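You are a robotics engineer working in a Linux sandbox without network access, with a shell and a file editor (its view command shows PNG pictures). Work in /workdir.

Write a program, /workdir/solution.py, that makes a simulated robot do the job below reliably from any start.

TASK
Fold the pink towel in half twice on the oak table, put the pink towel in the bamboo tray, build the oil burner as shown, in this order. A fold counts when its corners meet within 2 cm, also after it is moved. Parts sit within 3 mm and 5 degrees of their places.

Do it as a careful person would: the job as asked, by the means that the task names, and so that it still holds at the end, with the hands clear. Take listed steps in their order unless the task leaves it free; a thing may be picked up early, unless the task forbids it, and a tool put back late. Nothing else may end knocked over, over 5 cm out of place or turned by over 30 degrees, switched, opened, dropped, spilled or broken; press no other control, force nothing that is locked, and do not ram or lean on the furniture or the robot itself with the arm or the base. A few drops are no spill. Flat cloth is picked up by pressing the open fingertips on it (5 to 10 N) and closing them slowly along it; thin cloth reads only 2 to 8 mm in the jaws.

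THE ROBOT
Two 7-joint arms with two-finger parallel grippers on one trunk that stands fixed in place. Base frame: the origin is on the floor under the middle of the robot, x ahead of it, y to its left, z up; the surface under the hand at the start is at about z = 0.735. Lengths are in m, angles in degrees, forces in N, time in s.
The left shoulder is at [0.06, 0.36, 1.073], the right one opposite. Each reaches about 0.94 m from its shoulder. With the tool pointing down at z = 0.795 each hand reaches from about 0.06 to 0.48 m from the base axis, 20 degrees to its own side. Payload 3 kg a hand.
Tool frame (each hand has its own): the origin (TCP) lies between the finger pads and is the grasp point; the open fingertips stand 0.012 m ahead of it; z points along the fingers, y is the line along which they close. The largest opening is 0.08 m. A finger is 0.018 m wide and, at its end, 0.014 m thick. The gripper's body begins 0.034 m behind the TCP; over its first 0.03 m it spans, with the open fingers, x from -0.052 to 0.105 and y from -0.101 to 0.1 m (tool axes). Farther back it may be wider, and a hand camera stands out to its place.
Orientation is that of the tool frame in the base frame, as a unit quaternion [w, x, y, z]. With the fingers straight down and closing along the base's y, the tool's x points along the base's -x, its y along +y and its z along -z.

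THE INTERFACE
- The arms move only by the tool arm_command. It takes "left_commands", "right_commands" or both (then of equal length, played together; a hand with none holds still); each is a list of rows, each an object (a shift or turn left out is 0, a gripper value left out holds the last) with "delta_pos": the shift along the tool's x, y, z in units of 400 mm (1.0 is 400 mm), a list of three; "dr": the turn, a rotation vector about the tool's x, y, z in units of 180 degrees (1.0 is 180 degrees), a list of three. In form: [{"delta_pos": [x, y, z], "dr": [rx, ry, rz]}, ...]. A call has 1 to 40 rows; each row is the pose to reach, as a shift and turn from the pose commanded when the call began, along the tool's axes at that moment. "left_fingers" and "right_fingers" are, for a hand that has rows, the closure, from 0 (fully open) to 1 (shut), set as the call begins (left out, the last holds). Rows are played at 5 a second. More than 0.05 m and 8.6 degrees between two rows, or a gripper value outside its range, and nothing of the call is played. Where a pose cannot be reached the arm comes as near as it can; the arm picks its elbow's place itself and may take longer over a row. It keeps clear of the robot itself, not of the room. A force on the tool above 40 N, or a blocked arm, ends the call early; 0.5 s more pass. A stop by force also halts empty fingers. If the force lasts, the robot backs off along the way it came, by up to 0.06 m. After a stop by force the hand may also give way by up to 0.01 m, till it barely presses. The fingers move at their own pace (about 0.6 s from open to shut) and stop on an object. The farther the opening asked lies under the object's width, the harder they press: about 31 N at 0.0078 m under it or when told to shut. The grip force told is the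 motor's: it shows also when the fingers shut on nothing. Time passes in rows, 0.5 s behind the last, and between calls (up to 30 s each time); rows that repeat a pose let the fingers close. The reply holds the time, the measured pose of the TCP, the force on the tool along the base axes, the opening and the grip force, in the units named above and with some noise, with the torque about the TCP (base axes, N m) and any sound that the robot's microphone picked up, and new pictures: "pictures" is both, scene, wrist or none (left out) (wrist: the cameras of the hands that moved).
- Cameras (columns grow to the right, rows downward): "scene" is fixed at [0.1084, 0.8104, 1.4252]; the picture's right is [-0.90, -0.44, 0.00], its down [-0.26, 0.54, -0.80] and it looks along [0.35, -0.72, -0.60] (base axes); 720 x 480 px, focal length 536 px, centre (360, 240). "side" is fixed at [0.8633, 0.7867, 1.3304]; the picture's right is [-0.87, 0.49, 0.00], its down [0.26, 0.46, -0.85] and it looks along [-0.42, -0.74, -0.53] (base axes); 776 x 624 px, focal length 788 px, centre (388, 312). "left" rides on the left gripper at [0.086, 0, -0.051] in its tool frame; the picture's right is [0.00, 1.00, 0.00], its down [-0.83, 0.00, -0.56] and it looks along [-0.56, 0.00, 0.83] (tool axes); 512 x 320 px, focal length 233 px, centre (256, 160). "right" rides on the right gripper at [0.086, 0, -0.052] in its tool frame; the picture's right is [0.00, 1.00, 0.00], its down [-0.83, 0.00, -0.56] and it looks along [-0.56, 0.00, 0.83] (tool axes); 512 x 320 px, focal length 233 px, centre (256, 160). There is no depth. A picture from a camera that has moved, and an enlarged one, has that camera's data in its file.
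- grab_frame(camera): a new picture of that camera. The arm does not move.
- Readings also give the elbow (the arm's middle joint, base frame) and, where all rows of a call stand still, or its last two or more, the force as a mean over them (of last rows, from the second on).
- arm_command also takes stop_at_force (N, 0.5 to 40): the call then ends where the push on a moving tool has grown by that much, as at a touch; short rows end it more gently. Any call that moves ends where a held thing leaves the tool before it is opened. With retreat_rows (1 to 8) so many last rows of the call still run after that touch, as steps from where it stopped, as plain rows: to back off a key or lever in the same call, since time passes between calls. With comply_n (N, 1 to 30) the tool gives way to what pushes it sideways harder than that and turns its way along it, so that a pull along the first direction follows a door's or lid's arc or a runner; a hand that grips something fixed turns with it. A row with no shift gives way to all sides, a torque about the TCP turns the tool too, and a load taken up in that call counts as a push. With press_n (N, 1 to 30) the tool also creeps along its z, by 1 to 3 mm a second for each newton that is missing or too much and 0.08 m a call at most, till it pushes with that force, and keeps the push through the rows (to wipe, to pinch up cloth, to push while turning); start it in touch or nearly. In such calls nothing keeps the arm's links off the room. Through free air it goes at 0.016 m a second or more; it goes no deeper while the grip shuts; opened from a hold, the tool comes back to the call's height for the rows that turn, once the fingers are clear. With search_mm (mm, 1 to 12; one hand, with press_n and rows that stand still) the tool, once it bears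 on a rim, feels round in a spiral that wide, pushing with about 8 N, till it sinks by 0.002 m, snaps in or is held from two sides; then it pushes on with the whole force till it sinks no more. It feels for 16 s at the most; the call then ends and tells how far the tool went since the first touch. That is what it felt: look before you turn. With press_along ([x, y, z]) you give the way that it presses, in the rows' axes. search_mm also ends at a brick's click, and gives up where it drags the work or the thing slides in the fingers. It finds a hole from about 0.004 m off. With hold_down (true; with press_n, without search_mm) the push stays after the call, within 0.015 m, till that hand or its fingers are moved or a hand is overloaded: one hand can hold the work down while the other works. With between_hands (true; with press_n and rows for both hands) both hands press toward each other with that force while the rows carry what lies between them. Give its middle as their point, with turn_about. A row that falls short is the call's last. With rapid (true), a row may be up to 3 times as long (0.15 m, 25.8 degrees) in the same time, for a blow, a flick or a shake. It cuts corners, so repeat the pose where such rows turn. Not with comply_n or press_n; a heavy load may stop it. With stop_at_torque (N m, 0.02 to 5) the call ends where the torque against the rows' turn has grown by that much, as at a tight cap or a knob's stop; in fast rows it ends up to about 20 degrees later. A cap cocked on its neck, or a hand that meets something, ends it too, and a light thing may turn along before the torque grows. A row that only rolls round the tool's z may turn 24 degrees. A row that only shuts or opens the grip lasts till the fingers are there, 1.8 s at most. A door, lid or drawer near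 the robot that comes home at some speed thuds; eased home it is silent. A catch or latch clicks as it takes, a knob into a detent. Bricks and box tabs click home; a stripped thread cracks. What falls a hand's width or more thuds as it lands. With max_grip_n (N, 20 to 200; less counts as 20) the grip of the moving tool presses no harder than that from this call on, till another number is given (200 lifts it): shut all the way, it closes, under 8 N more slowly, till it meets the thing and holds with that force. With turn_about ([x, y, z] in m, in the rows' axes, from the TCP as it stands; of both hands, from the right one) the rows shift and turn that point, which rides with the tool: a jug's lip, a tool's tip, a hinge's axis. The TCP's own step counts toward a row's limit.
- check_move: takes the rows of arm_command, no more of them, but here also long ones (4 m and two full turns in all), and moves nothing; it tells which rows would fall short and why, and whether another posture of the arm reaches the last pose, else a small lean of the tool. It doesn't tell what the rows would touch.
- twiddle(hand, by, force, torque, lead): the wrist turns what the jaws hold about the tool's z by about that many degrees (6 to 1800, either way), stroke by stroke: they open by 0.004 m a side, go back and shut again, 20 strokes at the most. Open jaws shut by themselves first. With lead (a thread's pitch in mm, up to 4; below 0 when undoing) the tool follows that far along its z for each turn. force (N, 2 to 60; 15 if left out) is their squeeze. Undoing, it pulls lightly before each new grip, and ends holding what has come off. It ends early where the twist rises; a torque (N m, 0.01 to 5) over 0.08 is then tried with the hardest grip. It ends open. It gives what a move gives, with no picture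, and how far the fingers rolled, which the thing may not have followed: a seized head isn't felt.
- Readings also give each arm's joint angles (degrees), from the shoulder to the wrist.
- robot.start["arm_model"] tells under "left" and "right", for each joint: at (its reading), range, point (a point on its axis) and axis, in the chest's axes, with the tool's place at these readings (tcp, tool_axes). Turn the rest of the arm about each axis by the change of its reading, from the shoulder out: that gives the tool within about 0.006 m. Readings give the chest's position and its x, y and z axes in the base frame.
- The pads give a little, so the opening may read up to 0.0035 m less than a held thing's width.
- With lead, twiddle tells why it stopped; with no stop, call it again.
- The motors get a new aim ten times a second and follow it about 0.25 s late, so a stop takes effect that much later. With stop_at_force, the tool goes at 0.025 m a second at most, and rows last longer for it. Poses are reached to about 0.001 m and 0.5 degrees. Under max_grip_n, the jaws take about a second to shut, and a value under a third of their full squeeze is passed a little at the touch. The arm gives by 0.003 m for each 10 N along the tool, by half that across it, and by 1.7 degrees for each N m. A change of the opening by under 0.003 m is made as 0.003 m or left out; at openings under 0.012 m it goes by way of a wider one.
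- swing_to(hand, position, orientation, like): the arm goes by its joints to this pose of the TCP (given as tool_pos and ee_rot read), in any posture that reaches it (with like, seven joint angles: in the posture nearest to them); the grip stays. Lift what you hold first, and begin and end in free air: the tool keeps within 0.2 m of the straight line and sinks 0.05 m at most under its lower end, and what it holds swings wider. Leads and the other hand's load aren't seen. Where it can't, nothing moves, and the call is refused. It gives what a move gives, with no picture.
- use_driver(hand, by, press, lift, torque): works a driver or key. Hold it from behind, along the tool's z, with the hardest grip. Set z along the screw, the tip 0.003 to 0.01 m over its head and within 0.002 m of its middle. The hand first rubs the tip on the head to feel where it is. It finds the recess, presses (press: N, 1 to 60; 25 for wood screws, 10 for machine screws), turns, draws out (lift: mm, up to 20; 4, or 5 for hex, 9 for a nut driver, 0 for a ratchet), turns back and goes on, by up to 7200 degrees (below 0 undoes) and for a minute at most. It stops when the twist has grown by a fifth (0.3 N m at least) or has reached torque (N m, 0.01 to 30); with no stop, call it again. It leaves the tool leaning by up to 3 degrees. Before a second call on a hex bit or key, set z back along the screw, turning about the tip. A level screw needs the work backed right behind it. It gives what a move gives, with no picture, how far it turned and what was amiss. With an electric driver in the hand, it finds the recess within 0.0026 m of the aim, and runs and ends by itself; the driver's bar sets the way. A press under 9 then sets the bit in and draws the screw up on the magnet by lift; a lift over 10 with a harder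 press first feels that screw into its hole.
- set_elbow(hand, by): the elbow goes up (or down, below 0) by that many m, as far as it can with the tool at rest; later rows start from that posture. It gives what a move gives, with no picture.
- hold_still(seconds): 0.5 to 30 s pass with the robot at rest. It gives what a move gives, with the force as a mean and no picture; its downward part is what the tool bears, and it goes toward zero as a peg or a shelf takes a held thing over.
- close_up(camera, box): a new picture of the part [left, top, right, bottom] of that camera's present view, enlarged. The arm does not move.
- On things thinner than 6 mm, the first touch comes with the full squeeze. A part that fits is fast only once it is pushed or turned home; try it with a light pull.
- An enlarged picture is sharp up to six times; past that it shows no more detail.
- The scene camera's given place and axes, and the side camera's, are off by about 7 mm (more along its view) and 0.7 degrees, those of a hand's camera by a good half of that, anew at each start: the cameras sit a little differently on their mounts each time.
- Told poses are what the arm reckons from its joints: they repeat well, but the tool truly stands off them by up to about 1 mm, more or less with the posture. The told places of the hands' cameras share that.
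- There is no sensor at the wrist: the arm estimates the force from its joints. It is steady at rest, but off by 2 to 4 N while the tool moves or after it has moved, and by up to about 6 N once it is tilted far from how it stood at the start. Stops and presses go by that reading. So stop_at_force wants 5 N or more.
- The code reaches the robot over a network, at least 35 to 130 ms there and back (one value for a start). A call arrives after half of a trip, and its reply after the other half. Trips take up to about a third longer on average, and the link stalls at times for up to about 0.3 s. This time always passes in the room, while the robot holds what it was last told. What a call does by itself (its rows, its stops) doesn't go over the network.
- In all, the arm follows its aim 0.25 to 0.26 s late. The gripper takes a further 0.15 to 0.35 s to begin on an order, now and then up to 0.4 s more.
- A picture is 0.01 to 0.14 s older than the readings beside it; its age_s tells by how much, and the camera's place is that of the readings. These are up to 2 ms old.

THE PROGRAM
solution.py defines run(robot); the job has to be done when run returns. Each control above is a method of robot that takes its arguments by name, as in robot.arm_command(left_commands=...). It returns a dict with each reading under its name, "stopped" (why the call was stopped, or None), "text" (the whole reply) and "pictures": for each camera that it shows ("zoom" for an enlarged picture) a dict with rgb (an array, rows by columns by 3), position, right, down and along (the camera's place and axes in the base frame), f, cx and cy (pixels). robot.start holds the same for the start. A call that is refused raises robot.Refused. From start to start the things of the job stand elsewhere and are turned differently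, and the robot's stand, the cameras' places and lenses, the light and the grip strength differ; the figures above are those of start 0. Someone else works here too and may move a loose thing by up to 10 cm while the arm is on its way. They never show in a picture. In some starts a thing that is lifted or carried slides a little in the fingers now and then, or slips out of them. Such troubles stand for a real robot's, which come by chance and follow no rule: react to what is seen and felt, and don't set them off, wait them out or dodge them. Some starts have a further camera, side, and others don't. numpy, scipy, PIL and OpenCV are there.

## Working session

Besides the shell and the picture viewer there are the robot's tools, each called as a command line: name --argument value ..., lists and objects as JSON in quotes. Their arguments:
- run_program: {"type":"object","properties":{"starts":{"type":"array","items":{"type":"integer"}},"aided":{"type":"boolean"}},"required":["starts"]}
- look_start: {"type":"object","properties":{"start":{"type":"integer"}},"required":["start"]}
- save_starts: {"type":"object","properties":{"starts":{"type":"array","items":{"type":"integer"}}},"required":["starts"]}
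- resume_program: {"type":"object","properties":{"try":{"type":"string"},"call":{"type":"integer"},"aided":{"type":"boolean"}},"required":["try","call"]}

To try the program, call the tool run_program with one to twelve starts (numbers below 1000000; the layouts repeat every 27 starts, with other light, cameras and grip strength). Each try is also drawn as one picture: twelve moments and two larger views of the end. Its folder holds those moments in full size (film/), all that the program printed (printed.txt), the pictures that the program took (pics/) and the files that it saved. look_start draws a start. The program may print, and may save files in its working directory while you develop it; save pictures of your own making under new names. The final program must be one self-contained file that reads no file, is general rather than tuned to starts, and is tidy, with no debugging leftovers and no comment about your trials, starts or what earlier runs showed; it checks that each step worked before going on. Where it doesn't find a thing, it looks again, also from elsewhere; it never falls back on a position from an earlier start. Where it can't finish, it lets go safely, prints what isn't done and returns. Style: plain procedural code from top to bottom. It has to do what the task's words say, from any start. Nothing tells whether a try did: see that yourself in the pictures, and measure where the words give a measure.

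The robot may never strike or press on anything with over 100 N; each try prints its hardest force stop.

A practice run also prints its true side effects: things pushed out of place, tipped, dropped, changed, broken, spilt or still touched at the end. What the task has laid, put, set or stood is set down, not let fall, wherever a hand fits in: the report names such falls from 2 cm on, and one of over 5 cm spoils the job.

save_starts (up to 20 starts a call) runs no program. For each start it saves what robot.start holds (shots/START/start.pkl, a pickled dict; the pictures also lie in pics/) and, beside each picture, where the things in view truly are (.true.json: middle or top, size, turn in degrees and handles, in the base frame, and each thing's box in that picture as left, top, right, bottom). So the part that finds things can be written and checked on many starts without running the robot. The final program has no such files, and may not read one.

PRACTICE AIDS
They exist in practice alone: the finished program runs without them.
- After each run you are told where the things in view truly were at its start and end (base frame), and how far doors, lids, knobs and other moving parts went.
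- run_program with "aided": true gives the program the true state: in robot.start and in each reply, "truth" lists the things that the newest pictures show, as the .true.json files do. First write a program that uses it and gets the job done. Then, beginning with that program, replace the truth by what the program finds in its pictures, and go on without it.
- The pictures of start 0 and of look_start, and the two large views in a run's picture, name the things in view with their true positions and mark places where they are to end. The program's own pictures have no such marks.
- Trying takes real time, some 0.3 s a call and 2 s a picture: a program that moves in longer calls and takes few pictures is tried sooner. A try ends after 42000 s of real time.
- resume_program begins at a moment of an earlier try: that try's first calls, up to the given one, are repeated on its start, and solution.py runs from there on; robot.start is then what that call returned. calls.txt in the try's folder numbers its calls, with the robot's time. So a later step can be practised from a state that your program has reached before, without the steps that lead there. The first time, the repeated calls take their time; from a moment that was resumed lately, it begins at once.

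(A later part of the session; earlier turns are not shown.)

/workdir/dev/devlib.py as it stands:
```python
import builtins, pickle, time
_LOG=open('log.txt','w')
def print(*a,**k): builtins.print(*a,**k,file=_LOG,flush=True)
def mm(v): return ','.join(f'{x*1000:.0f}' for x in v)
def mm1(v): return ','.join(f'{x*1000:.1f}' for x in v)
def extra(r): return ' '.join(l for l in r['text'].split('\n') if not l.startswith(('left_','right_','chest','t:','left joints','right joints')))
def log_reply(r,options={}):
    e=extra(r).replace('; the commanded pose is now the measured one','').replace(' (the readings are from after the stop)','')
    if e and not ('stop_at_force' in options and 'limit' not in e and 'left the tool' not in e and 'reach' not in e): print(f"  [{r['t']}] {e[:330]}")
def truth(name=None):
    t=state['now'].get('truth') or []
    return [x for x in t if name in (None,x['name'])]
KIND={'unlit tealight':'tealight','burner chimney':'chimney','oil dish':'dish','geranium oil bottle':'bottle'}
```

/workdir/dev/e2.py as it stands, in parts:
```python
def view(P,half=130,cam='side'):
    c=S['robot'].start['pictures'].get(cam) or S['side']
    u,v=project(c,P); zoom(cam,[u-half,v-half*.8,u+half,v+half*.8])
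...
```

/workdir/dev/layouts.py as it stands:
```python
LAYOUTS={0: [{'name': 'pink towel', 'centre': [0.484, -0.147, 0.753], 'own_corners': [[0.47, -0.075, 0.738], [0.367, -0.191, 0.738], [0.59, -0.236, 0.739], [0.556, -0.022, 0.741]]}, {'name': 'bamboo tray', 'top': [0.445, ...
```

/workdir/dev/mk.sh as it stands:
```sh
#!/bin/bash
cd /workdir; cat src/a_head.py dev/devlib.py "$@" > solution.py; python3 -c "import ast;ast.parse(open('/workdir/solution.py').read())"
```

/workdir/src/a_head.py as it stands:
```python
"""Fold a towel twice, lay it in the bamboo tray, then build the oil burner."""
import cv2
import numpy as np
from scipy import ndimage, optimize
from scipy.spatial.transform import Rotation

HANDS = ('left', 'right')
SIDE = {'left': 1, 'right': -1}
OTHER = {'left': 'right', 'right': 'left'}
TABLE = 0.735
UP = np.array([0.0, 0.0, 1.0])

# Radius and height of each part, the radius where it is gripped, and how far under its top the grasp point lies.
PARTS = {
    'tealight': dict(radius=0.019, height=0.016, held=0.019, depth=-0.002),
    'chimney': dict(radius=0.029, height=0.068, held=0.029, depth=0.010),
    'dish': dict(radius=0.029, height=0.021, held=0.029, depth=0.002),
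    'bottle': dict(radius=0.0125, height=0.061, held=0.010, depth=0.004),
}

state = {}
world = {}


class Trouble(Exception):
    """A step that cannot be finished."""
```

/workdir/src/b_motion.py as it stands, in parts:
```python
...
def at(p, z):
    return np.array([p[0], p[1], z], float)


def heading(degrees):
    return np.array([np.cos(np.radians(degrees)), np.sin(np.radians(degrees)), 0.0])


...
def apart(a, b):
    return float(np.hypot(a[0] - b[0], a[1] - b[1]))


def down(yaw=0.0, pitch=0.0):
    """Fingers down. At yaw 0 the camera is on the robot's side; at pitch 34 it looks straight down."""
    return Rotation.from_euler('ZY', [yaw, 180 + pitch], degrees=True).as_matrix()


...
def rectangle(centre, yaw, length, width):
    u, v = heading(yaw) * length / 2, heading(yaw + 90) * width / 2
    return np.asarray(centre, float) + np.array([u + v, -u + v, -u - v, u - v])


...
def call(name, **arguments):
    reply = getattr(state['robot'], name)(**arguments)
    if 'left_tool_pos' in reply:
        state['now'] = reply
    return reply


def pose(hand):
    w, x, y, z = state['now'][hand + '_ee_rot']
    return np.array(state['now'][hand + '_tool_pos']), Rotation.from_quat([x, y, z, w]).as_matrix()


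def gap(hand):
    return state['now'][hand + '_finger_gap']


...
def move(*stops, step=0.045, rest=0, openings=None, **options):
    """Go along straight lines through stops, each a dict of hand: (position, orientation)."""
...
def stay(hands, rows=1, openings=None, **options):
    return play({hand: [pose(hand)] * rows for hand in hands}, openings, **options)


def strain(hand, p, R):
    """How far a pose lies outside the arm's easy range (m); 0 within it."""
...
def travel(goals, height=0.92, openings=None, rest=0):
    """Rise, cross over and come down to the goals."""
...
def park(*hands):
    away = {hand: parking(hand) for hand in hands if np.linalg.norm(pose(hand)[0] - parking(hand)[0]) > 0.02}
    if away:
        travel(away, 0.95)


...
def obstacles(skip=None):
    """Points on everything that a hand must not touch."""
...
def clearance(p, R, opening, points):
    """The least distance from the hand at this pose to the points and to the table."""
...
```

```bash
cd /workdir; cat > dev/aid.py <<'X'
PICS=[]
def keep(name,view,r):
    PICS.append((name,{k:v for k,v in view.items()},r.get('truth'),{k:v for k,v in state['now'].items() if k not in('pictures','truth','text','arm_model')},dict(state.get('lay',{}))))
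def dump():
    for n,v,*_ in PICS:
        if 'rgb' in v: v['png']=cv2.imencode('.png',v.pop('rgb'))[1].tobytes()
    pickle.dump(PICS,open('pics.pkl','wb'))
def grab(h,name=''):
    r=call('grab_frame',camera=h); v=r['pictures'][h]; v['hand']=h; keep(name,v,r); state['truth']=r.get('truth') or []; return v
def zoom(h,box,name=''):
    r=call('close_up',camera=h,box=[int(b) for b in box]); v=r['pictures']['zoom']; v['hand']=h; keep(name,v,r); state['truth']=r.get('truth') or []; return v
def truth(name=None): return [x for x in state.get('truth',[]) if name in (None,x['name'])]
def project(c,P):
    d=np.asarray(P,float)-c['position']; z=d@c['along']
    return np.stack([c['cx']+c['f']*(d@c['right'])/z,c['cy']+c['f']*(d@c['down'])/z],-1)
def aided_world(robot):
    state['robot']=robot; state['now']=robot.start
    T=robot.start['truth']; best=None
    for s,L in LAYOUTS.items():
        d=sum(min([apart(t.get('centre',t.get('top')),u.get('centre',u.get('top'))) for u in L if u['name']==t['name']] or [0]) for t in T)
        if best is None or d<best[0]: best=(d,s)
    L=LAYOUTS[best[1]]; state['lay']={'n':best[1]}; g=lambda n:[t for t in L if t['name']==n]
    b=g('bamboo tray')[0]; b=np.array(b.get('top') or b['centre'])
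    world.update(bamboo=b,front=b[0]-.2,middle=b[1]+.345)
    t=g('burner parts tray')[0]; world['tray']=(np.array(t['centre']),t['yaw']+90)
    t=g('burner base')[0]; world['base']=(at(t['centre'],.753),t['yaw'])
    if g('oil burner leaflet'):
        t=g('oil burner leaflet')[0]; r=rectangle(at(t['centre'],TABLE),t['yaw'],.42,.193); r=r[np.argsort(r[:,0])[:2]]; world['leaflet']=r[np.argsort(r[:,1])]
    world['parts']=[{'kind':KIND[t['name']],'foot':at(t['centre'],t['foot_top_z'][0])} for t in L if t['name'] in KIND]
    print('layout',best[1],'front',round(world['front'],3),'middle',round(world['middle'],3))
def true_part(part):
    c=[t for t in truth() if KIND.get(t['name'])==part['kind']]
    return min(c,key=lambda t:apart(t['centre'],part['foot'])) if c else None
def tp(t): return 'none' if t is None else f"{mm(t['centre'])} tilt {t['tilt']} foot {t['foot_top_z'][0]}"
X
cat > dev/b1.py <<'X'
def best_pose(hand,p,pitch,opening,points,prefer):
    best=None
    for yaw in SIDE[hand]*np.arange(-220,101,10):
        R=down(yaw,pitch)
        if max(strain(hand,p+UP*d,R) for d in (0,.06,.12))>0.005: continue
        c=min(clearance(p+UP*d,R,opening,points) for d in (0,.03))
        score=min(c,.015)-abs(yaw-prefer)*2e-5-abs(pitch)*1e-4
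        if best is None or score>best[0]: best=(score,R,c,yaw)
    return best
def hold_height(part,foot): s=PARTS[part['kind']]; return foot+UP*(s['height']-s['depth'])
def shift(part,seat,off,mode):
    s=PARTS[part['kind']]; op=min(.08,2*s['held']+.024); pts=obstacles(part); h='left'; best=None
    for pitch in (0,-10,10,20,30):
        a=best_pose(h,hold_height(part,part['foot']),pitch,op,pts,-40); b=best_pose(h,hold_height(part,seat),pitch,2*s['held']+.012,pts,-40)
        if a and b and (best is None or a[0]+b[0]>best[0]): best=(a[0]+b[0],a,b,pitch)
    if not best: print('no plan',part); return
    _,a,b,pitch=best; k=part['kind']
    print(k,'pitch',pitch,'yaws',a[3],b[3],'clear',mm([a[2],b[2]]))
    for n in range(3):
        p=hold_height(part,part['foot'])
        travel({h:(p+UP*.06,a[1])},.92,{h:op},rest=1); grab(h,'pre '+k); t=true_part(part)
        if t is None or apart(t['centre'],part['foot'])<.003: break
        print(' MOVED',tp(t)); part['foot']=at(t['centre'],t['foot_top_z'][0])
    if t and t['tilt']>10: print(' lies'); return
    move({h:(p+UP*.015,a[1])},{h:(p,a[1])},step=.015,rest=1); grab(h,'at '+k)
    stay([h],1,{h:0},max_grip_n=20); g=gap(h)
    ok=move({h:(p+UP*.03,a[1])},step=.015); grab(h,'held '+k)
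    print('  gap',mm1([g,gap(h)]),'force',state['now'][h+'_grip_force'],'rel',mm(np.array(true_part(part)['centre'])-pose(h)[0]),true_part(part)['tilt'])
    q=hold_height(part,seat)+off
    ok=ok and travel({h:(q+UP*.03,b[1])},.90,rest=1); grab(h,'over '+k); part['foot']=at(pose(h)[0],seat[2]); t=true_part(part)
    if not ok or gap(h)<g-.004:
        call('hold_still',seconds=2); travel({h:(at(pose(h)[0],1.0),down(0,25))},.95,{h:.08}); grab(h,'lost '+k); print('  LOST',[tp(t) for t in truth() if KIND.get(t['name'])==k]); world['parts']=[x for x in world['parts'] if x is not part]; return
    print('  over: rel',mm(np.array(t['centre'])-pose(h)[0]),t['tilt'],'gap',mm1([gap(h)]))
    move({h:(q+UP*.012,b[1])},step=.01)
    t0=state['now']['t']
    if mode==0:
        move({h:(q-UP*.002,b[1])},step=.0015,stop_at_force=5); print('  guarded dz',mm1(pose(h)[0]-q),'Fz',state['now'][h+'_contact_force'][2])
    stay([h],3,press_n=6,search_mm=5,press_along=(b[1].T@-UP).tolist()); print('  search dz',mm1(pose(h)[0]-q),'Fz',state['now'][h+'_contact_force'][2],'dt',round(state['now']['t']-t0,1))
    stay([h],1,{h:2*s['held']+.012}); 
    move({h:(pose(h)[0]+UP*.06,b[1])},step=.02,rest=1); grab(h,'after '+k); t=true_part(part); B=truth('burner base')
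    print('  =>',tp(t),'off',mm(np.array(t['centre'])-seat)[:-3],'base',mm(B[0]['centre']) if B else None,B[0]['yaw'] if B else None)
    if B: world['base']=(at(B[0]['centre'],.753),B[0]['yaw'])
    part['foot']=at(t['centre'],t['foot_top_z'][0])
def run(robot):
    aided_world(robot); n=state['lay']['n']; rng=np.random.default_rng(n)
    for x in (.5,.62):
        travel({'left':(np.array([x,.3,1.12]),down(0,30)),'right':(np.array([x,-.3,1.12]),down(0,30))},1.05,rest=2); grab('left','survey'); grab('right','survey')
    park('right'); f,m=world['front'],world['middle']
    for x,y in ((.2,.42),(.32,.42),(.32,.15),(.2,.15)):
        travel({'left':(np.array([min(f+x,.64),m+y,1.04]),down(0,30))},1.04,rest=2); grab('left','parts')
    seats=[('tealight',0,.749),('chimney',0,.748),('dish',0,.811),('bottle',.06,.745),('bottle',-.06,.745)]; done=[]
    for k,d,z in seats:
        part=[p for p in world['parts'] if p['kind']==k and not any(p is x for x in done)]
        if not part: continue
        part=part[0]; done.append(part)
        c,yaw=world['base']; off=heading(rng.uniform(0,360))*(n%3)*.001
        print('offset',mm1(off[:2]),end=' ')
        shift(part,at(c+heading(yaw)*d,z),off,n%2)
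    c,yaw=world['base']; travel({'left':(at(c,.95),down(0,20))},.95,{'left':.08},rest=2); grab('left','end'); park('left'); dump()
X
dev/mk.sh src/b_motion.py dev/layouts.py dev/aid.py dev/b1.py
```

```text
(no output)
```

run_program --starts '[0,1,2,3,4,5,6,7,8,9,10,11]' --aided true

```text
start 0: the program ran to its end; ended at 204 s after 93 calls; force stops 0; side effects: none; picture: runs/017_start0/film.png
truly, at the start (base frame, m): pink towel middle [0.484, -0.147, 0.753], its own corners [[0.47, -0.075, 0.738], [0.367, -0.191, 0.738], [0.59, -0.236, 0.739], [0.556, -0.022, 0.741]], 35% lying open; oak table top [0.585, -0.09, 0.735], turned -90.0 degrees; bamboo tray top [0.445, -0.435, 0.74], turned -90.0 degrees; burner base middle [0.614, 0.238, 0.746], turned -92.0 degrees; unlit tealight middle [0.39, 0.401, 0.743], turned -6.0 degrees; burner chimney middle [0.358, -0.028, 0.769], turned 52.0 degrees; oil dish middle [0.312, 0.264, 0.745], turned 124.0 degrees; geranium oil bottle middle [0.543, 0.287, 0.769], turned 17.0 degrees; geranium oil bottle middle [0.442, 0.479, 0.765], turned 49.0 degrees; oil burner leaflet middle [0.792, -0.172, 0.868], turned -92.0 degrees; burner parts tray middle [0.536, 0.251, 0.739], turned -92.0 degrees; bamboo tray middle [0.445, -0.435, 0.745], turned -90.0 degrees; succulent middle [0.908, 0.45, 0.824], turned -90.0 degrees
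truly, at the end (base frame, m): pink towel middle [0.484, -0.147, 0.753], its own corners [[0.47, -0.075, 0.738], [0.367, -0.191, 0.738], [0.59, -0.236, 0.739], [0.556, -0.022, 0.741]], 35% lying open; oak table top [0.585, -0.09, 0.735], turned -90.0 degrees; bamboo tray top [0.445, -0.435, 0.74], turned -90.0 degrees; burner base middle [0.605, 0.246, 0.746], turned -110.0 degrees; unlit tealight middle [0.604, 0.246, 0.755], turned 66.0 degrees; burner chimney middle [0.605, 0.247, 0.781], turned 49.0 degrees; oil dish middle [0.606, 0.247, 0.818], turned 130.0 degrees; geranium oil bottle middle [0.584, 0.19, 0.777], turned 104.0 degrees; geranium oil bottle middle [0.625, 0.303, 0.777], turned -8.0 degrees; bamboo tray middle [0.445, -0.435, 0.745], turned -90.0 degrees; face scrub tube middle [0.597, -0.86, 1.125], turned -179.0 degrees; burner parts tray middle [0.537, 0.25, 0.739], turned -92.0 degrees; face scrub tube middle [0.676, -0.86, 1.125], turned 179.0 degrees

start 1: the program ran to its end; ended at 186 s after 88 calls; force stops 0; side effects: none; picture: runs/017_start1/film.png
truly, at the start (base frame, m): pink towel middle [0.536, 0.004, 0.754], its own corners [[0.547, 0.069, 0.738], [0.411, -0.007, 0.738], [0.619, -0.118, 0.739], [0.653, 0.107, 0.739]], 34% lying open; oak table top [0.585, 0.01, 0.735], turned -90.0 degrees; bamboo tray top [0.445, -0.335, 0.74], turned -90.0 degrees; burner base middle [0.513, 0.345, 0.746], turned -90.0 degrees; unlit tealight middle [0.645, 0.399, 0.743], turned 32.0 degrees; burner chimney middle [0.366, 0.42, 0.773], turned 127.0 degrees; oil dish middle [0.405, 0.155, 0.745], turned 31.0 degrees; geranium oil bottle middle [0.413, 0.292, 0.769], turned 34.0 degrees; geranium oil bottle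 middle [0.333, 0.206, 0.765], turned -178.0 degrees; burner parts tray middle [0.435, 0.355, 0.739], turned -90.0 degrees; oil burner leaflet middle [0.785, 0.061, 0.868], turned -81.0 degrees; bamboo tray middle [0.445, -0.335, 0.745], turned -90.0 degrees
truly, at the end (base frame, m): pink towel middle [0.536, 0.004, 0.754], its own corners [[0.547, 0.069, 0.738], [0.411, -0.007, 0.738], [0.619, -0.118, 0.739], [0.653, 0.107, 0.739]], 34% lying open; oak table top [0.585, 0.01, 0.735], turned -90.0 degrees; bamboo tray top [0.445, -0.335, 0.74], turned -90.0 degrees; burner base middle [0.502, 0.355, 0.746], turned -109.0 degrees; burner chimney middle [0.501, 0.356, 0.781], turned 125.0 degrees; oil dish middle [0.502, 0.356, 0.818], turned -24.0 degrees; geranium oil bottle middle [0.482, 0.299, 0.777], turned 32.0 degrees; geranium oil bottle middle [0.52, 0.413, 0.777], turned -82.0 degrees; burner parts tray middle [0.436, 0.355, 0.739], turned -90.0 degrees; bamboo tray middle [0.445, -0.335, 0.745], turned -90.0 degrees; rose toner bottle middle [0.458, -0.763, 0.832], turned 167.0 degrees; rose toner bottle middle [0.534, -0.766, 0.832], turned 142.0 degrees; hand cream tube middle [0.359, -0.757, 0.812], turned -178.0 degrees; rose toner bottle middle [0.606, -0.767, 0.832], turned 168.0 degrees; till cash key middle [0.159, 0.737, 1.074], slid to -0.0 (shut 0.0, open 0.002); hand cream tube middle [0.293, -0.759, 0.812], turned -180.0 degrees
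truly, parts that move: till cash key slides from 0 (shut) to 2 (open) mm: -0 at the start, -0 to -0 on the way, -0 at the end

start 2: the program ran to its end; ended at 180 s after 93 calls; force stops 0; side effects: none; picture: runs/017_start2/film.png
truly, at the start (base frame, m): pink towel middle [0.55, -0.074, 0.754], its own corners [[0.551, -0.006, 0.738], [0.428, -0.101, 0.738], [0.634, -0.185, 0.74], [0.641, 0.035, 0.741]], 34% lying open; oak table top [0.685, -0.09, 0.735], turned -90.0 degrees; bamboo tray top [0.545, -0.435, 0.74], turned -90.0 degrees; burner base middle [0.613, 0.245, 0.746], turned -90.0 degrees; unlit tealight middle [0.49, 0.094, 0.743], turned -142.0 degrees; burner chimney middle [0.748, 0.223, 0.769], turned -14.0 degrees; oil dish middle [0.482, 0.295, 0.749], turned 95.0 degrees; geranium oil bottle middle [0.432, 0.41, 0.765], turned -139.0 degrees; geranium oil bottle middle [0.462, 0.034, 0.765], turned 160.0 degrees; burner parts tray middle [0.535, 0.255, 0.739], turned -90.0 degrees; bamboo tray middle [0.545, -0.435, 0.745], turned -90.0 degrees; oil burner leaflet middle [0.824, -0.043, 0.868], turned -93.0 degrees
truly, at the end (base frame, m): pink towel middle [0.55, -0.074, 0.754], its own corners [[0.551, -0.006, 0.738], [0.428, -0.101, 0.738], [0.634, -0.185, 0.74], [0.641, 0.035, 0.741]], 34% lying open; oak table top [0.685, -0.09, 0.735], turned -90.0 degrees; bamboo tray top [0.545, -0.435, 0.74], turned -90.0 degrees; burner base middle [0.614, 0.253, 0.746], turned -98.0 degrees; unlit tealight middle [0.614, 0.252, 0.755], turned 130.0 degrees; burner chimney middle [0.615, 0.253, 0.781], turned -8.0 degrees; oil dish middle [0.616, 0.254, 0.818], turned 96.0 degrees; geranium oil bottle middle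 [0.606, 0.194, 0.777], turned 174.0 degrees; geranium oil bottle middle [0.622, 0.313, 0.777], turned 109.0 degrees; bamboo tray middle [0.545, -0.435, 0.745], turned -90.0 degrees; burner parts tray middle [0.537, 0.253, 0.739], turned -91.0 degrees

start 3: the program ran to its end; ended at 189 s after 88 calls; force stops 0; side effects: none; picture: runs/017_start3/film.png
truly, at the start (base frame, m): pink towel middle [0.664, -0.053, 0.754], its own corners [[0.632, 0.008, 0.738], [0.572, -0.136, 0.738], [0.796, -0.106, 0.739], [0.701, 0.097, 0.739]], 34% lying open; oak table top [0.785, -0.04, 0.735], turned -90.0 degrees; bamboo tray top [0.645, -0.385, 0.74], turned -90.0 degrees; burner base middle [0.774, 0.249, 0.746], turned -126.0 degrees; unlit tealight middle [0.62, 0.436, 0.743], turned 129.0 degrees; burner chimney middle [0.631, 0.248, 0.773], turned -55.0 degrees; oil dish middle [0.561, 0.133, 0.746], turned 68.0 degrees; geranium oil bottle middle [0.709, 0.485, 0.765], turned -51.0 degrees; geranium oil bottle middle [0.524, 0.521, 0.765], turned -18.0 degrees; burner parts tray middle [0.708, 0.247, 0.739], turned -99.0 degrees; bamboo tray middle [0.645, -0.385, 0.745], turned -90.0 degrees; till cash key middle [0.359, 0.687, 1.074], slid to -0.0 (shut 0.0, open 0.002)
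truly, at the end (base frame, m): pink towel middle [0.664, -0.053, 0.754], its own corners [[0.632, 0.008, 0.738], [0.572, -0.136, 0.738], [0.796, -0.106, 0.739], [0.701, 0.097, 0.739]], 34% lying open; oak table top [0.785, -0.04, 0.735], turned -90.0 degrees; bamboo tray top [0.645, -0.385, 0.74], turned -90.0 degrees; burner base middle [0.76, 0.254, 0.746], turned -151.0 degrees; unlit tealight middle [0.76, 0.255, 0.755], turned 84.0 degrees; burner chimney middle [0.76, 0.255, 0.781], turned -55.0 degrees; oil dish middle [0.76, 0.254, 0.818], turned 124.0 degrees; geranium oil bottle middle [0.707, 0.226, 0.777], turned 21.0 degrees; geranium oil bottle middle [0.812, 0.283, 0.777], turned 10.0 degrees; till cash key middle [0.359, 0.687, 1.074], slid to -0.0 (shut 0.0, open 0.002); till cash drawer middle [0.24, 0.735, 0.956], slid to 0.0 (shut 0.0, open 0.3); bamboo tray middle [0.645, -0.385, 0.745], turned -90.0 degrees; hand cream tube middle [0.423, -0.805, 0.812], turned 180.0 degrees; hand cream tube middle [0.493, -0.809, 0.812], turned -180.0 degrees
truly, parts that move: till cash key slides from 0 (shut) to 2 (open) mm: -0 at the start, -0 to -0 on the way, -0 at the end; till cash drawer slides from 0 (shut) to 300 (open) mm: 0 at the start, 0 to 0 on the way, 0 at the end

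start 4: the program ran to its end; ended at 194 s after 93 calls; force stops 0; side effects: none; picture: runs/017_start4/film.png
truly, at the start (base frame, m): pink towel middle [0.657, -0.123, 0.755], its own corners [[0.631, -0.052, 0.738], [0.549, -0.187, 0.738], [0.779, -0.203, 0.738], [0.672, -0.001, 0.738]], 33% lying open; oak table top [0.785, -0.09, 0.735], turned -90.0 degrees; bamboo tray top [0.645, -0.435, 0.74], turned -90.0 degrees; burner base middle [0.746, 0.174, 0.746], turned -109.0 degrees; unlit tealight middle [0.474, 0.316, 0.743], turned 81.0 degrees; burner chimney middle [0.673, 0.268, 0.773], turned -109.0 degrees; oil dish middle [0.705, 0.341, 0.746], turned 90.0 degrees; geranium oil bottle middle [0.476, 0.393, 0.765], turned 169.0 degrees; geranium oil bottle middle [0.472, 0.01, 0.765], turned 13.0 degrees; bamboo tray middle [0.645, -0.435, 0.745], turned -90.0 degrees; burner parts tray middle [0.676, 0.209, 0.739], turned -109.0 degrees; oil burner leaflet middle [0.984, -0.098, 0.868], turned -86.0 degrees
truly, at the end (base frame, m): pink towel middle [0.657, -0.123, 0.755], its own corners [[0.631, -0.052, 0.738], [0.549, -0.187, 0.738], [0.779, -0.203, 0.738], [0.672, -0.001, 0.738]], 33% lying open; oak table top [0.785, -0.09, 0.735], turned -90.0 degrees; bamboo tray top [0.645, -0.435, 0.74], turned -90.0 degrees; burner base middle [0.731, 0.185, 0.746], turned -131.0 degrees; unlit tealight middle [0.73, 0.185, 0.755], turned 90.0 degrees; burner chimney middle [0.732, 0.185, 0.781], turned -107.0 degrees; oil dish middle [0.733, 0.185, 0.818], turned 20.0 degrees; geranium oil bottle middle [0.692, 0.14, 0.777], turned 95.0 degrees; geranium oil bottle middle [0.77, 0.231, 0.777], turned 98.0 degrees; day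 cream jar middle [0.499, -0.872, 1.077], turned -179.0 degrees; day cream jar middle [0.407, -0.874, 1.077], turned -61.0 degrees; bamboo tray middle [0.645, -0.435, 0.745], turned -90.0 degrees; day cream jar middle [0.314, -0.876, 1.077], turned 180.0 degrees

start 5: the program ran to its end; ended at 179 s after 88 calls; force stops 0; side effects: none; picture: runs/017_start5/film.png
truly, at the start (base frame, m): pink towel middle [0.576, -0.082, 0.755], its own corners [[0.574, -0.012, 0.738], [0.458, -0.119, 0.738], [0.675, -0.184, 0.74], [0.64, 0.035, 0.738]], 32% lying open; oak table top [0.685, -0.09, 0.735], turned -90.0 degrees; bamboo tray top [0.545, -0.435, 0.74], turned -90.0 degrees; burner base middle [0.663, 0.135, 0.746], turned -102.0 degrees; unlit tealight middle [0.378, 0.168, 0.743], turned -67.0 degrees; burner chimney middle [0.425, 0.45, 0.769], turned -5.0 degrees; oil dish middle [0.643, 0.396, 0.745], turned 69.0 degrees; geranium oil bottle middle [0.588, 0.144, 0.769], turned 2.0 degrees; geranium oil bottle middle [0.46, 0.334, 0.765], turned -103.0 degrees; burner parts tray middle [0.589, 0.161, 0.739], turned -102.0 degrees; bamboo tray middle [0.545, -0.435, 0.745], turned -90.0 degrees; oil burner leaflet middle [0.888, 0.007, 0.868], turned -91.0 degrees
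truly, at the end (base frame, m): pink towel middle [0.576, -0.082, 0.755], its own corners [[0.574, -0.012, 0.738], [0.458, -0.119, 0.738], [0.675, -0.184, 0.74], [0.639, 0.032, 0.738]], 32% lying open; oak table top [0.685, -0.09, 0.735], turned -90.0 degrees; bamboo tray top [0.545, -0.435, 0.74], turned -90.0 degrees; burner base middle [0.666, 0.145, 0.746], turned -120.0 degrees; unlit tealight middle [0.666, 0.145, 0.755], turned -81.0 degrees; burner chimney middle [0.666, 0.146, 0.781], turned 17.0 degrees; oil dish middle [0.666, 0.145, 0.818], turned 63.0 degrees; geranium oil bottle middle [0.636, 0.094, 0.777], turned 47.0 degrees; geranium oil bottle middle [0.696, 0.197, 0.777], turned -164.0 degrees; till cash key middle [0.259, 0.637, 1.074], slid to -0.0 (shut 0.0, open 0.002); till void key middle [0.259, 0.706, 1.096], slid to -0.0 (shut 0.0, open 0.002); bamboo tray middle [0.545, -0.435, 0.745], turned -90.0 degrees; face scrub tube middle [0.614, -0.862, 1.125], turned -179.0 degrees; till cash drawer middle [0.14, 0.685, 0.956], slid to 0.0 (shut 0.0, open 0.3); face scrub tube middle [0.697, -0.86, 1.125], turned -179.0 degrees; face scrub tube middle [0.526, -0.923, 1.125], turned 178.0 degrees
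truly, parts that move: till cash key slides from 0 (shut) to 2 (open) mm: -0 at the start, -0 to -0 on the way, -0 at the end; till cash drawer slides from 0 (shut) to 300 (open) mm: 0 at the start, 0 to 0 on the way, 0 at the end; till void key slides from 0 (shut) to 2 (open) mm: -0 at the start, -0 to -0 on the way, -0 at the end

start 6: the program ran to its end; ended at 181 s after 90 calls; force stops 0; side effects: none; picture: runs/017_start6/film.png
truly, at the start (base frame, m): pink towel middle [0.595, -0.125, 0.754], its own corners [[0.572, -0.054, 0.738], [0.486, -0.184, 0.738], [0.714, -0.206, 0.738], [0.634, 0.004, 0.738]], 33% lying open; oak table top [0.685, -0.09, 0.735], turned -90.0 degrees; bamboo tray top [0.545, -0.435, 0.74], turned -90.0 degrees; burner base middle [0.668, 0.208, 0.746], turned -69.0 degrees; unlit tealight middle [0.445, 0.474, 0.743], turned -9.0 degrees; burner chimney middle [0.559, 0.435, 0.769], turned 165.0 degrees; oil dish middle [0.372, 0.291, 0.745], turned -23.0 degrees; geranium oil bottle middle [0.581, 0.1, 0.769], turned 156.0 degrees; geranium oil bottle middle [0.388, 0.117, 0.765], turned 4.0 degrees; burner parts tray middle [0.591, 0.189, 0.739], turned -69.0 degrees; bamboo tray middle [0.545, -0.435, 0.745], turned -90.0 degrees; oil burner leaflet middle [0.893, -0.097, 0.868], turned -97.0 degrees
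truly, at the end (base frame, m): pink towel middle [0.595, -0.125, 0.754], its own corners [[0.572, -0.054, 0.738], [0.486, -0.184, 0.738], [0.714, -0.206, 0.738], [0.634, 0.004, 0.738]], 33% lying open; oak table top [0.685, -0.09, 0.735], turned -90.0 degrees; bamboo tray top [0.545, -0.435, 0.74], turned -90.0 degrees; burner base middle [0.669, 0.22, 0.746], turned -75.0 degrees; unlit tealight middle [0.67, 0.22, 0.755], turned -18.0 degrees; burner chimney middle [0.561, 0.439, 0.769], turned 166.0 degrees; oil dish middle [0.673, 0.223, 0.773], turned -31.0 degrees; geranium oil bottle middle [0.685, 0.163, 0.777], turned 155.0 degrees; geranium oil bottle middle [0.653, 0.278, 0.777], turned -4.0 degrees; bamboo tray middle [0.545, -0.435, 0.745], turned -90.0 degrees; day cream jar middle [0.399, -0.872, 1.077], turned -179.0 degrees; face scrub tube middle [0.614, -0.862, 1.125], turned -179.0 degrees; till cash drawer middle [0.14, 0.685, 0.956], slid to 0.0 (shut 0.0, open 0.3); face scrub tube middle [0.697, -0.86, 1.125], turned -179.0 degrees; face scrub tube middle [0.526, -0.923, 1.125], turned 178.0 degrees
truly, parts that move: till cash drawer slides from 0 (shut) to 300 (open) mm: 0 at the start, 0 to 0 on the way, 0 at the end

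start 7: the program ran to its end; ended at 159 s after 74 calls; force stops 0; side effects: none; picture: runs/017_start7/film.png
truly, at the start (base frame, m): pink towel middle [0.561, -0.03, 0.755], its own corners [[0.569, 0.04, 0.738], [0.432, -0.037, 0.738], [0.628, -0.151, 0.741], [0.672, 0.077, 0.739]], 34% lying open; oak table top [0.585, 0.01, 0.735], turned -90.0 degrees; bamboo tray top [0.445, -0.335, 0.74], turned -90.0 degrees; burner base middle [0.513, 0.345, 0.746], turned -90.0 degrees; unlit tealight middle [0.448, 0.543, 0.743], turned -36.0 degrees; burner chimney middle [0.33, 0.068, 0.769], turned -31.0 degrees; oil dish middle [0.329, 0.402, 0.749], turned -25.0 degrees; geranium oil bottle middle [0.341, 0.538, 0.765], turned -137.0 degrees; geranium oil bottle middle [0.261, 0.362, 0.765], turned -3.0 degrees; burner parts tray middle [0.435, 0.355, 0.739], turned -90.0 degrees; bamboo tray middle [0.445, -0.335, 0.745], turned -90.0 degrees; oil burner leaflet middle [0.778, 0.142, 0.868], turned -87.0 degrees
truly, at the end (base frame, m): pink towel middle [0.561, -0.03, 0.755], its own corners [[0.569, 0.04, 0.738], [0.432, -0.037, 0.738], [0.628, -0.151, 0.741], [0.672, 0.077, 0.739]], 34% lying open; oak table top [0.585, 0.01, 0.735], turned -90.0 degrees; bamboo tray top [0.445, -0.335, 0.74], turned -90.0 degrees; burner base middle [0.517, 0.356, 0.746], turned -109.0 degrees; unlit tealight middle [0.517, 0.355, 0.755], turned -32.0 degrees; burner chimney middle [0.517, 0.356, 0.781], turned -32.0 degrees; oil dish middle [0.518, 0.355, 0.818], turned -46.0 degrees; geranium oil bottle middle [0.498, 0.3, 0.777], turned 173.0 degrees; geranium oil bottle middle [0.261, 0.362, 0.765], turned -3.0 degrees; face scrub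 tube middle [0.514, -0.762, 1.125], turned -179.0 degrees; face scrub tube middle [0.597, -0.76, 1.125], turned -179.0 degrees; day cream jar middle [0.299, -0.772, 1.077], turned -179.0 degrees; face scrub tube middle [0.512, -0.821, 1.125], turned -178.0 degrees; face scrub tube middle [0.426, -0.823, 1.125], turned 178.0 degrees; face scrub tube middle [0.676, -0.76, 1.125], turned 179.0 degrees; face scrub tube middle [0.596, -0.822, 1.125], turned 178.0 degrees

start 8: the program ran to its end; ended at 205 s after 97 calls; force stops 0; side effects: none; picture: runs/017_start8/film.png
truly, at the start (base frame, m): pink towel middle [0.531, -0.011, 0.754], its own corners [[0.498, 0.057, 0.738], [0.431, -0.084, 0.738], [0.66, -0.074, 0.739], [0.541, 0.123, 0.738]], 33% lying open; oak table top [0.635, -0.04, 0.735], turned -90.0 degrees; bamboo tray top [0.495, -0.385, 0.74], turned -90.0 degrees; burner base middle [0.563, 0.295, 0.746], turned -90.0 degrees; unlit tealight middle [0.483, 0.228, 0.747], turned -147.0 degrees; burner chimney middle [0.391, 0.335, 0.773], turned -169.0 degrees; oil dish middle [0.396, 0.109, 0.745], turned 22.0 degrees; geranium oil bottle middle [0.681, 0.257, 0.765], turned 138.0 degrees; geranium oil bottle middle [0.33, 0.258, 0.765], turned 41.0 degrees; burner parts tray middle [0.485, 0.305, 0.739], turned -90.0 degrees; oil burner leaflet middle [0.848, -0.075, 0.868], turned -93.0 degrees; bamboo tray middle [0.495, -0.385, 0.745], turned -90.0 degrees
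truly, at the end (base frame, m): pink towel middle [0.531, -0.011, 0.754], its own corners [[0.498, 0.057, 0.738], [0.431, -0.084, 0.738], [0.66, -0.074, 0.739], [0.541, 0.123, 0.738]], 33% lying open; oak table top [0.635, -0.04, 0.735], turned -90.0 degrees; bamboo tray top [0.495, -0.385, 0.74], turned -90.0 degrees; burner base middle [0.563, 0.315, 0.746], turned -113.0 degrees; unlit tealight middle [0.562, 0.315, 0.755], turned -74.0 degrees; burner chimney middle [0.563, 0.314, 0.781], turned -163.0 degrees; oil dish middle [0.564, 0.315, 0.818], turned 47.0 degrees; geranium oil bottle middle [0.539, 0.26, 0.777], turned 68.0 degrees; geranium oil bottle middle [0.586, 0.37, 0.777], turned 131.0 degrees; face scrub tube middle [0.564, -0.812, 1.125], turned -179.0 degrees; day cream jar middle [0.349, -0.822, 1.077], turned -179.0 degrees; bamboo tray middle [0.495, -0.385, 0.745], turned -90.0 degrees; face scrub tube middle [0.647, -0.81, 1.125], turned -179.0 degrees; burner parts tray middle [0.492, 0.298, 0.739], turned -92.0 degrees; face scrub tube middle [0.476, -0.873, 1.125], turned 178.0 degrees; face scrub tube middle [0.562, -0.871, 1.125], turned -178.0 degrees

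start 9: the program ran to its end; ended at 196 s after 88 calls; force stops 0; side effects: none; picture: runs/017_start9/film.png
truly, at the start (base frame, m): pink towel middle [0.551, -0.072, 0.755], its own corners [[0.557, -0.003, 0.738], [0.43, -0.088, 0.738], [0.632, -0.184, 0.74], [0.612, 0.028, 0.738]], 32% lying open; oak table top [0.635, -0.09, 0.735], turned -90.0 degrees; bamboo tray top [0.495, -0.435, 0.74], turned -90.0 degrees; burner base middle [0.639, 0.158, 0.746], turned -91.0 degrees; unlit tealight middle [0.477, 0.103, 0.747], turned -171.0 degrees; burner chimney middle [0.54, 0.225, 0.773], turned -91.0 degrees; oil dish middle [0.407, 0.398, 0.745], turned -107.0 degrees; geranium oil bottle middle [0.376, 0.122, 0.765], turned -135.0 degrees; geranium oil bottle middle [0.47, 0.206, 0.769], turned -174.0 degrees; burner parts tray middle [0.561, 0.17, 0.739], turned -91.0 degrees; oil burner leaflet middle [0.844, -0.188, 0.868], turned -93.0 degrees; bamboo tray middle [0.495, -0.435, 0.745], turned -90.0 degrees
truly, at the end (base frame, m): pink towel middle [0.551, -0.072, 0.755], its own corners [[0.557, -0.003, 0.738], [0.43, -0.088, 0.738], [0.632, -0.184, 0.74], [0.612, 0.028, 0.738]], 32% lying open; oak table top [0.635, -0.09, 0.735], turned -90.0 degrees; bamboo tray top [0.495, -0.435, 0.74], turned -90.0 degrees; burner base middle [0.627, 0.159, 0.746], turned -115.0 degrees; unlit tealight middle [0.627, 0.159, 0.755], turned -126.0 degrees; burner chimney middle [0.627, 0.16, 0.781], turned -92.0 degrees; oil dish middle [0.628, 0.16, 0.818], turned -155.0 degrees; geranium oil bottle middle [0.601, 0.105, 0.777], turned 163.0 degrees; geranium oil bottle middle [0.652, 0.213, 0.777], turned -65.0 degrees;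 bamboo tray middle [0.495, -0.435, 0.745], turned -90.0 degrees

start 10: the program ran to its end; ended at 194 s after 95 calls; force stops 0; side effects: none; picture: runs/017_start10/film.png
truly, at the start (base frame, m): pink towel middle [0.553, -0.009, 0.754], its own corners [[0.543, 0.056, 0.738], [0.433, -0.047, 0.738], [0.654, -0.102, 0.739], [0.618, 0.11, 0.739]], 34% lying open; oak table top [0.685, 0.01, 0.735], turned -90.0 degrees; bamboo tray top [0.545, -0.335, 0.74], turned -90.0 degrees; burner base middle [0.582, 0.377, 0.746], turned -124.0 degrees; unlit tealight middle [0.657, 0.183, 0.743], turned -113.0 degrees; burner chimney middle [0.494, 0.53, 0.769], turned -52.0 degrees; oil dish middle [0.514, 0.128, 0.745], turned 178.0 degrees; geranium oil bottle middle [0.359, 0.279, 0.765], turned 31.0 degrees; geranium oil bottle middle [0.428, 0.43, 0.769], turned 120.0 degrees; burner parts tray middle [0.535, 0.355, 0.739], turned -90.0 degrees; oil burner leaflet middle [0.833, 0.064, 0.868], turned -97.0 degrees; bamboo tray middle [0.545, -0.335, 0.745], turned -90.0 degrees
truly, at the end (base frame, m): pink towel middle [0.553, -0.009, 0.754], its own corners [[0.543, 0.056, 0.738], [0.433, -0.047, 0.738], [0.654, -0.102, 0.739], [0.619, 0.11, 0.739]], 34% lying open; oak table top [0.685, 0.01, 0.735], turned -90.0 degrees; bamboo tray top [0.545, -0.335, 0.74], turned -90.0 degrees; burner base middle [0.575, 0.388, 0.746], turned -145.0 degrees; unlit tealight middle [0.575, 0.388, 0.755], turned -134.0 degrees; burner chimney middle [0.575, 0.388, 0.781], turned -50.0 degrees; oil dish middle [0.575, 0.387, 0.818], turned 172.0 degrees; geranium oil bottle middle [0.525, 0.354, 0.777], turned -67.0 degrees; geranium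 oil bottle middle [0.623, 0.422, 0.777], turned -165.0 degrees; day cream jar middle [0.399, -0.773, 1.077], turned -179.0 degrees; face scrub tube middle [0.614, -0.762, 1.125], turned -179.0 degrees; face scrub tube middle [0.697, -0.76, 1.125], turned -179.0 degrees; till cash key middle [0.259, 0.737, 1.074], slid to -0.0 (shut 0.0, open 0.002); face scrub tube middle [0.612, -0.821, 1.125], turned -178.0 degrees; burner parts tray middle [0.538, 0.357, 0.739], turned -90.0 degrees; day cream jar middle [0.4, -0.857, 1.077], turned 159.0 degrees
truly, parts that move: till cash key slides from 0 (shut) to 2 (open) mm: -0 at the start, -0 to -0 on the way, -0 at the end

start 11: the program ran to its end; ended at 185 s after 88 calls; force stops 0; side effects: none; picture: runs/017_start11/film.png
truly, at the start (base frame, m): pink towel middle [0.479, -0.098, 0.754], its own corners [[0.451, -0.036, 0.738], [0.38, -0.173, 0.738], [0.612, -0.16, 0.74], [0.484, 0.032, 0.738]], 33% lying open; oak table top [0.635, -0.09, 0.735], turned -90.0 degrees; bamboo tray top [0.495, -0.435, 0.74], turned -90.0 degrees; burner base middle [0.583, 0.275, 0.746], turned 96.0 degrees; unlit tealight middle [0.46, 0.323, 0.747], turned -176.0 degrees; burner chimney middle [0.376, 0.414, 0.769], turned 147.0 degrees; oil dish middle [0.376, 0.013, 0.745], turned 127.0 degrees; geranium oil bottle middle [0.399, 0.293, 0.769], turned -108.0 degrees; geranium oil bottle middle [0.362, 0.085, 0.765], turned 163.0 degrees; burner parts tray middle [0.511, 0.263, 0.739], turned -91.0 degrees; oil burner leaflet middle [0.775, 0.042, 0.868], turned -90.0 degrees
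truly, at the end (base frame, m): pink towel middle [0.479, -0.098, 0.754], its own corners [[0.451, -0.036, 0.738], [0.38, -0.173, 0.738], [0.612, -0.16, 0.74], [0.484, 0.032, 0.738]], 33% lying open; oak table top [0.635, -0.09, 0.735], turned -90.0 degrees; bamboo tray top [0.495, -0.435, 0.74], turned -90.0 degrees; burner base middle [0.575, 0.279, 0.746], turned 74.0 degrees; unlit tealight middle [0.576, 0.279, 0.755], turned 163.0 degrees; burner chimney middle [0.575, 0.279, 0.781], turned 144.0 degrees; oil dish middle [0.575, 0.279, 0.818], turned 131.0 degrees; geranium oil bottle middle [0.592, 0.337, 0.777], turned -140.0 degrees; geranium oil bottle middle [0.559, 0.222, 0.777], turned 114.0 degrees; till cash key middle [0.209, 0.637, 1.074], slid to -0.0 (shut 0.0, open 0.002); bamboo tray middle [0.495, -0.435, 0.745], turned -90.0 degrees; burner parts tray middle [0.511, 0.264, 0.739], turned -91.0 degrees; day cream jar middle [0.349, -0.872, 1.077], turned -179.0 degrees; day cream jar middle [0.257, -0.875, 1.077], turned -61.0 degrees
truly, parts that move: till cash key slides from 0 (shut) to 2 (open) mm: -0 at the start, -0 to -0 on the way, -0 at the end
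```

```bash
cd /workdir; for s in 0 1; do cat runs/017_start$s/log.txt | cut -c1-330; done; grep -h -E "LOST|MOVED|no plan|lies|left the tool|limit|reach" runs/017_*/log.txt | cut -c1-250; for d in runs/017_*; do echo -n "$d: "; grep -h "over: rel" $d/log.txt | sed 's/  over: rel//; s/gap.*//' | tr '\n' '|'; echo; done
```

```text
layout 0 front 0.245 middle -0.09
offset -0.0,-0.0 tealight pitch 0 yaws -80 10 clear 20,14
  gap 36.4,36.4 force 16.9 rel -1,1,-9 1
  over: rel -1,0,-9 0 gap 36.4
  guarded dz 0.1,-0.3,-1.6 Fz 0.4
  [48.1] the left tool went since the first touch: [-0.0052, 0.0013, 0.0]
  search dz -5.2,1.0,-1.8 Fz 5.6 dt 19.5
  => 608,240,755 tilt 0 foot 0.747 off -6, base 608,240,746 -92.0
offset -0.0,0.0 chimney pitch 0 yaws -40 -40 clear 92,35
  gap 57.7,57.7 force 18.5 rel 0,-0,-24 0
  over: rel 0,-0,-24 0 gap 57.7
  guarded dz -0.3,-0.2,-0.9 Fz 2.1
  [83.8] the left tool went since the first touch: [0.0018, 0.0049, -0.0002]
  search dz 1.6,4.6,-0.9 Fz 5.6 dt 19.4
  => 610,245,781 tilt 0 foot 0.747 off 2,5 base 609,245,746 -101.0
offset 0.0,0.0 dish pitch 20 yaws -40 -30 clear 24,7
  gap 55.6,55.6 force 17.5 rel -1,1,-9 0
  over: rel -1,0,-9 0 gap 55.6
  guarded dz -0.1,-0.5,-0.3 Fz 2.1
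  [119.1] the left tool went since the first touch: [0.0036, -0.0036, 0.0003]
  search dz 3.4,-3.9,-0.2 Fz 5.5 dt 19.9
  => 610,245,818 tilt 0 foot 0.808 off 1, base 611,244,746 -105.0
offset 0.0,0.0 bottle pitch 20 yaws -180 -90 clear 18,17
  gap 18.2,18.2 force 17.7 rel 1,0,-27 0
  over: rel -0,1,-26 0 gap 18.2
  guarded dz 0.4,-0.1,2.1 Fz 1.1
  [158.2] the left tool went since the first touch: [-0.0058, -0.0004, -0.0003]
  search dz -5.3,-0.6,1.9 Fz 5.4 dt 20.0
  => 590,186,777 tilt 0 foot 0.747 off -5,-0 base 610,243,746 -108.0
offset 0.0,-0.0 bottle pitch -10 yaws -40 -100 clear 56,12
  gap 18.2,18.2 force 18.9 rel -0,0,-26 1
  over: rel 0,0,-26 1 gap 18.2
  guarded dz 0.3,-0.1,1.4 Fz 0.3
  [194.0] the left tool went since the first touch: [-0.0051, 0.001, -0.0001]
  search dz -4.9,1.0,1.3 Fz 5.5 dt 19.7
  => 625,303,777 tilt 0 foot 0.747 off -4,3 base 605,246,746 -110.0
layout 1 front 0.245 middle 0.01
offset -1.0,-0.1 tealight pitch 0 yaws -40 -20 clear 34,19
  gap 36.7,37.4 force 0.6 rel -0,1,-10 0
  over: rel 0,-0,-11 0 gap 36.4
  [44.3] the left tool went since the first touch: [-0.0047, 0.003, -0.0001]
  search dz -4.2,2.6,-1.6 Fz 6.1 dt 18.4
  => 507,348,755 tilt 0 foot 0.747 off -6, base 508,348,746 -90.0
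offset 1.0,-0.3 chimney pitch 10 yaws -40 -40 clear 40,34
  gap 58.0,58.0 force 20.2 rel 0,-0,-24 1
  over: rel 0,-0,-24 0 gap 58.0
  [77.2] the left tool went since the first touch: [0.0024, 0.0048, -0.0002]
  search dz 2.8,4.9,-1.3 Fz 6.4 dt 18.5
  => 512,353,781 tilt 0 foot 0.747 off 4,5 base 512,353,746 -100.0
offset 0.6,0.8 dish pitch 0 yaws 10 -40 clear 15,7
  gap 56.7,56.7 force 19.6 rel 1,-0,-8 1
  over: rel 1,-0,-8 0 gap 56.7
  [111.5] the left tool went since the first touch: [-0.0049, 0.0012, 0.0]
  search dz -4.6,0.6,-2.8 Fz 6.4 dt 18.3
  => 508,354,818 tilt 0 foot 0.808 off -4, base 509,353,746 -103.0
offset 0.9,-0.3 bottle pitch 20 yaws -90 -90 clear 16,17
  gap 18.2,18.2 force 19.9 rel 1,0,-27 1
  over: rel 1,1,-27 1 gap 18.2
  [143.1] the left tool went since the first touch: [-0.0057, 0.0026, -0.0038]
  search dz -6.1,2.2,2.5 Fz 8.5 dt 17.6
  => 490,297,777 tilt 0 foot 0.747 off -6,2 base 508,354,746 -107.0
offset -0.4,0.9 bottle pitch 20 yaws -40 60 clear 37,16
  gap 18.2,18.2 force 19.6 rel -1,-0,-26 2
  over: rel 0,-1,-27 1 gap 18.2
  [177.2] the left tool went since the first touch: [-0.0043, 0.0027, -0.0001]
  search dz -4.3,2.3,2.4 Fz 7.1 dt 18.1
  => 520,413,777 tilt 0 foot 0.747 off -6,2 base 502,355,746 -109.0
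 MOVED 431,433,769 tilt 0 foot 0.739
  [61.5] stopped in row 1 (left hand): the held thing left the tool
  LOST ['561,439,769 tilt 0 foot 0.735']
offset -0.3,1.0 no plan {'kind': 'bottle', 'foot': array([0.261, 0.362, 0.735])}
 MOVED 409,235,747 tilt 0 foot 0.739
 MOVED 391,237,747 tilt 0 foot 0.739
runs/017_start0:  -1,0,-9 0 | 0,-0,-24 0 | -1,0,-9 0 | -0,1,-26 0 | 0,0,-26 1 |
runs/017_start1:  0,-0,-11 0 | 0,-0,-24 0 | 1,-0,-8 0 | 1,1,-27 1 | 0,-1,-27 1 |
runs/017_start10:  0,0,-9 0 | 0,-0,-23 0 | -1,0,-8 0 | -1,-1,-26 1 | 1,0,-27 1 |
runs/017_start11:  0,0,-10 0 | -0,1,-24 0 | 0,1,-8 0 | -1,-0,-27 0 | -0,1,-27 1 |
runs/017_start2:  1,-1,-10 0 | 0,-0,-23 0 | -0,1,-8 0 | 0,0,-27 1 | 1,1,-27 0 |
runs/017_start3:  -1,0,-13 0 | 0,-1,-24 0 | 0,-1,-7 2 | -1,-1,-26 0 | 0,-1,-27 0 |
runs/017_start4:  0,0,-9 0 | -0,-0,-24 0 | -0,2,-9 2 | -1,0,-28 0 | -0,-0,-28 0 |
runs/017_start5:  -2,0,-10 0 | -1,-0,-24 0 | -0,0,-16 1 | -0,1,-28 0 | -0,-1,-27 1 |
runs/017_start6:  0,0,-10 0 | -0,0,-10 2 | -0,0,-27 0 | -0,-1,-27 2 |
runs/017_start7:  -0,-0,-10 0 | 0,-1,-24 1 | -1,0,-9 0 | 0,-0,-27 1 |
runs/017_start8:  0,1,-14 1 | 0,-0,-23 0 | 0,0,-8 0 | 0,1,-28 0 | 0,-0,-26 1 |
runs/017_start9:  1,1,-10 0 | 1,0,-24 0 | -1,1,-9 0 | 0,-0,-27 1 | -1,-0,-27 0 |
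```

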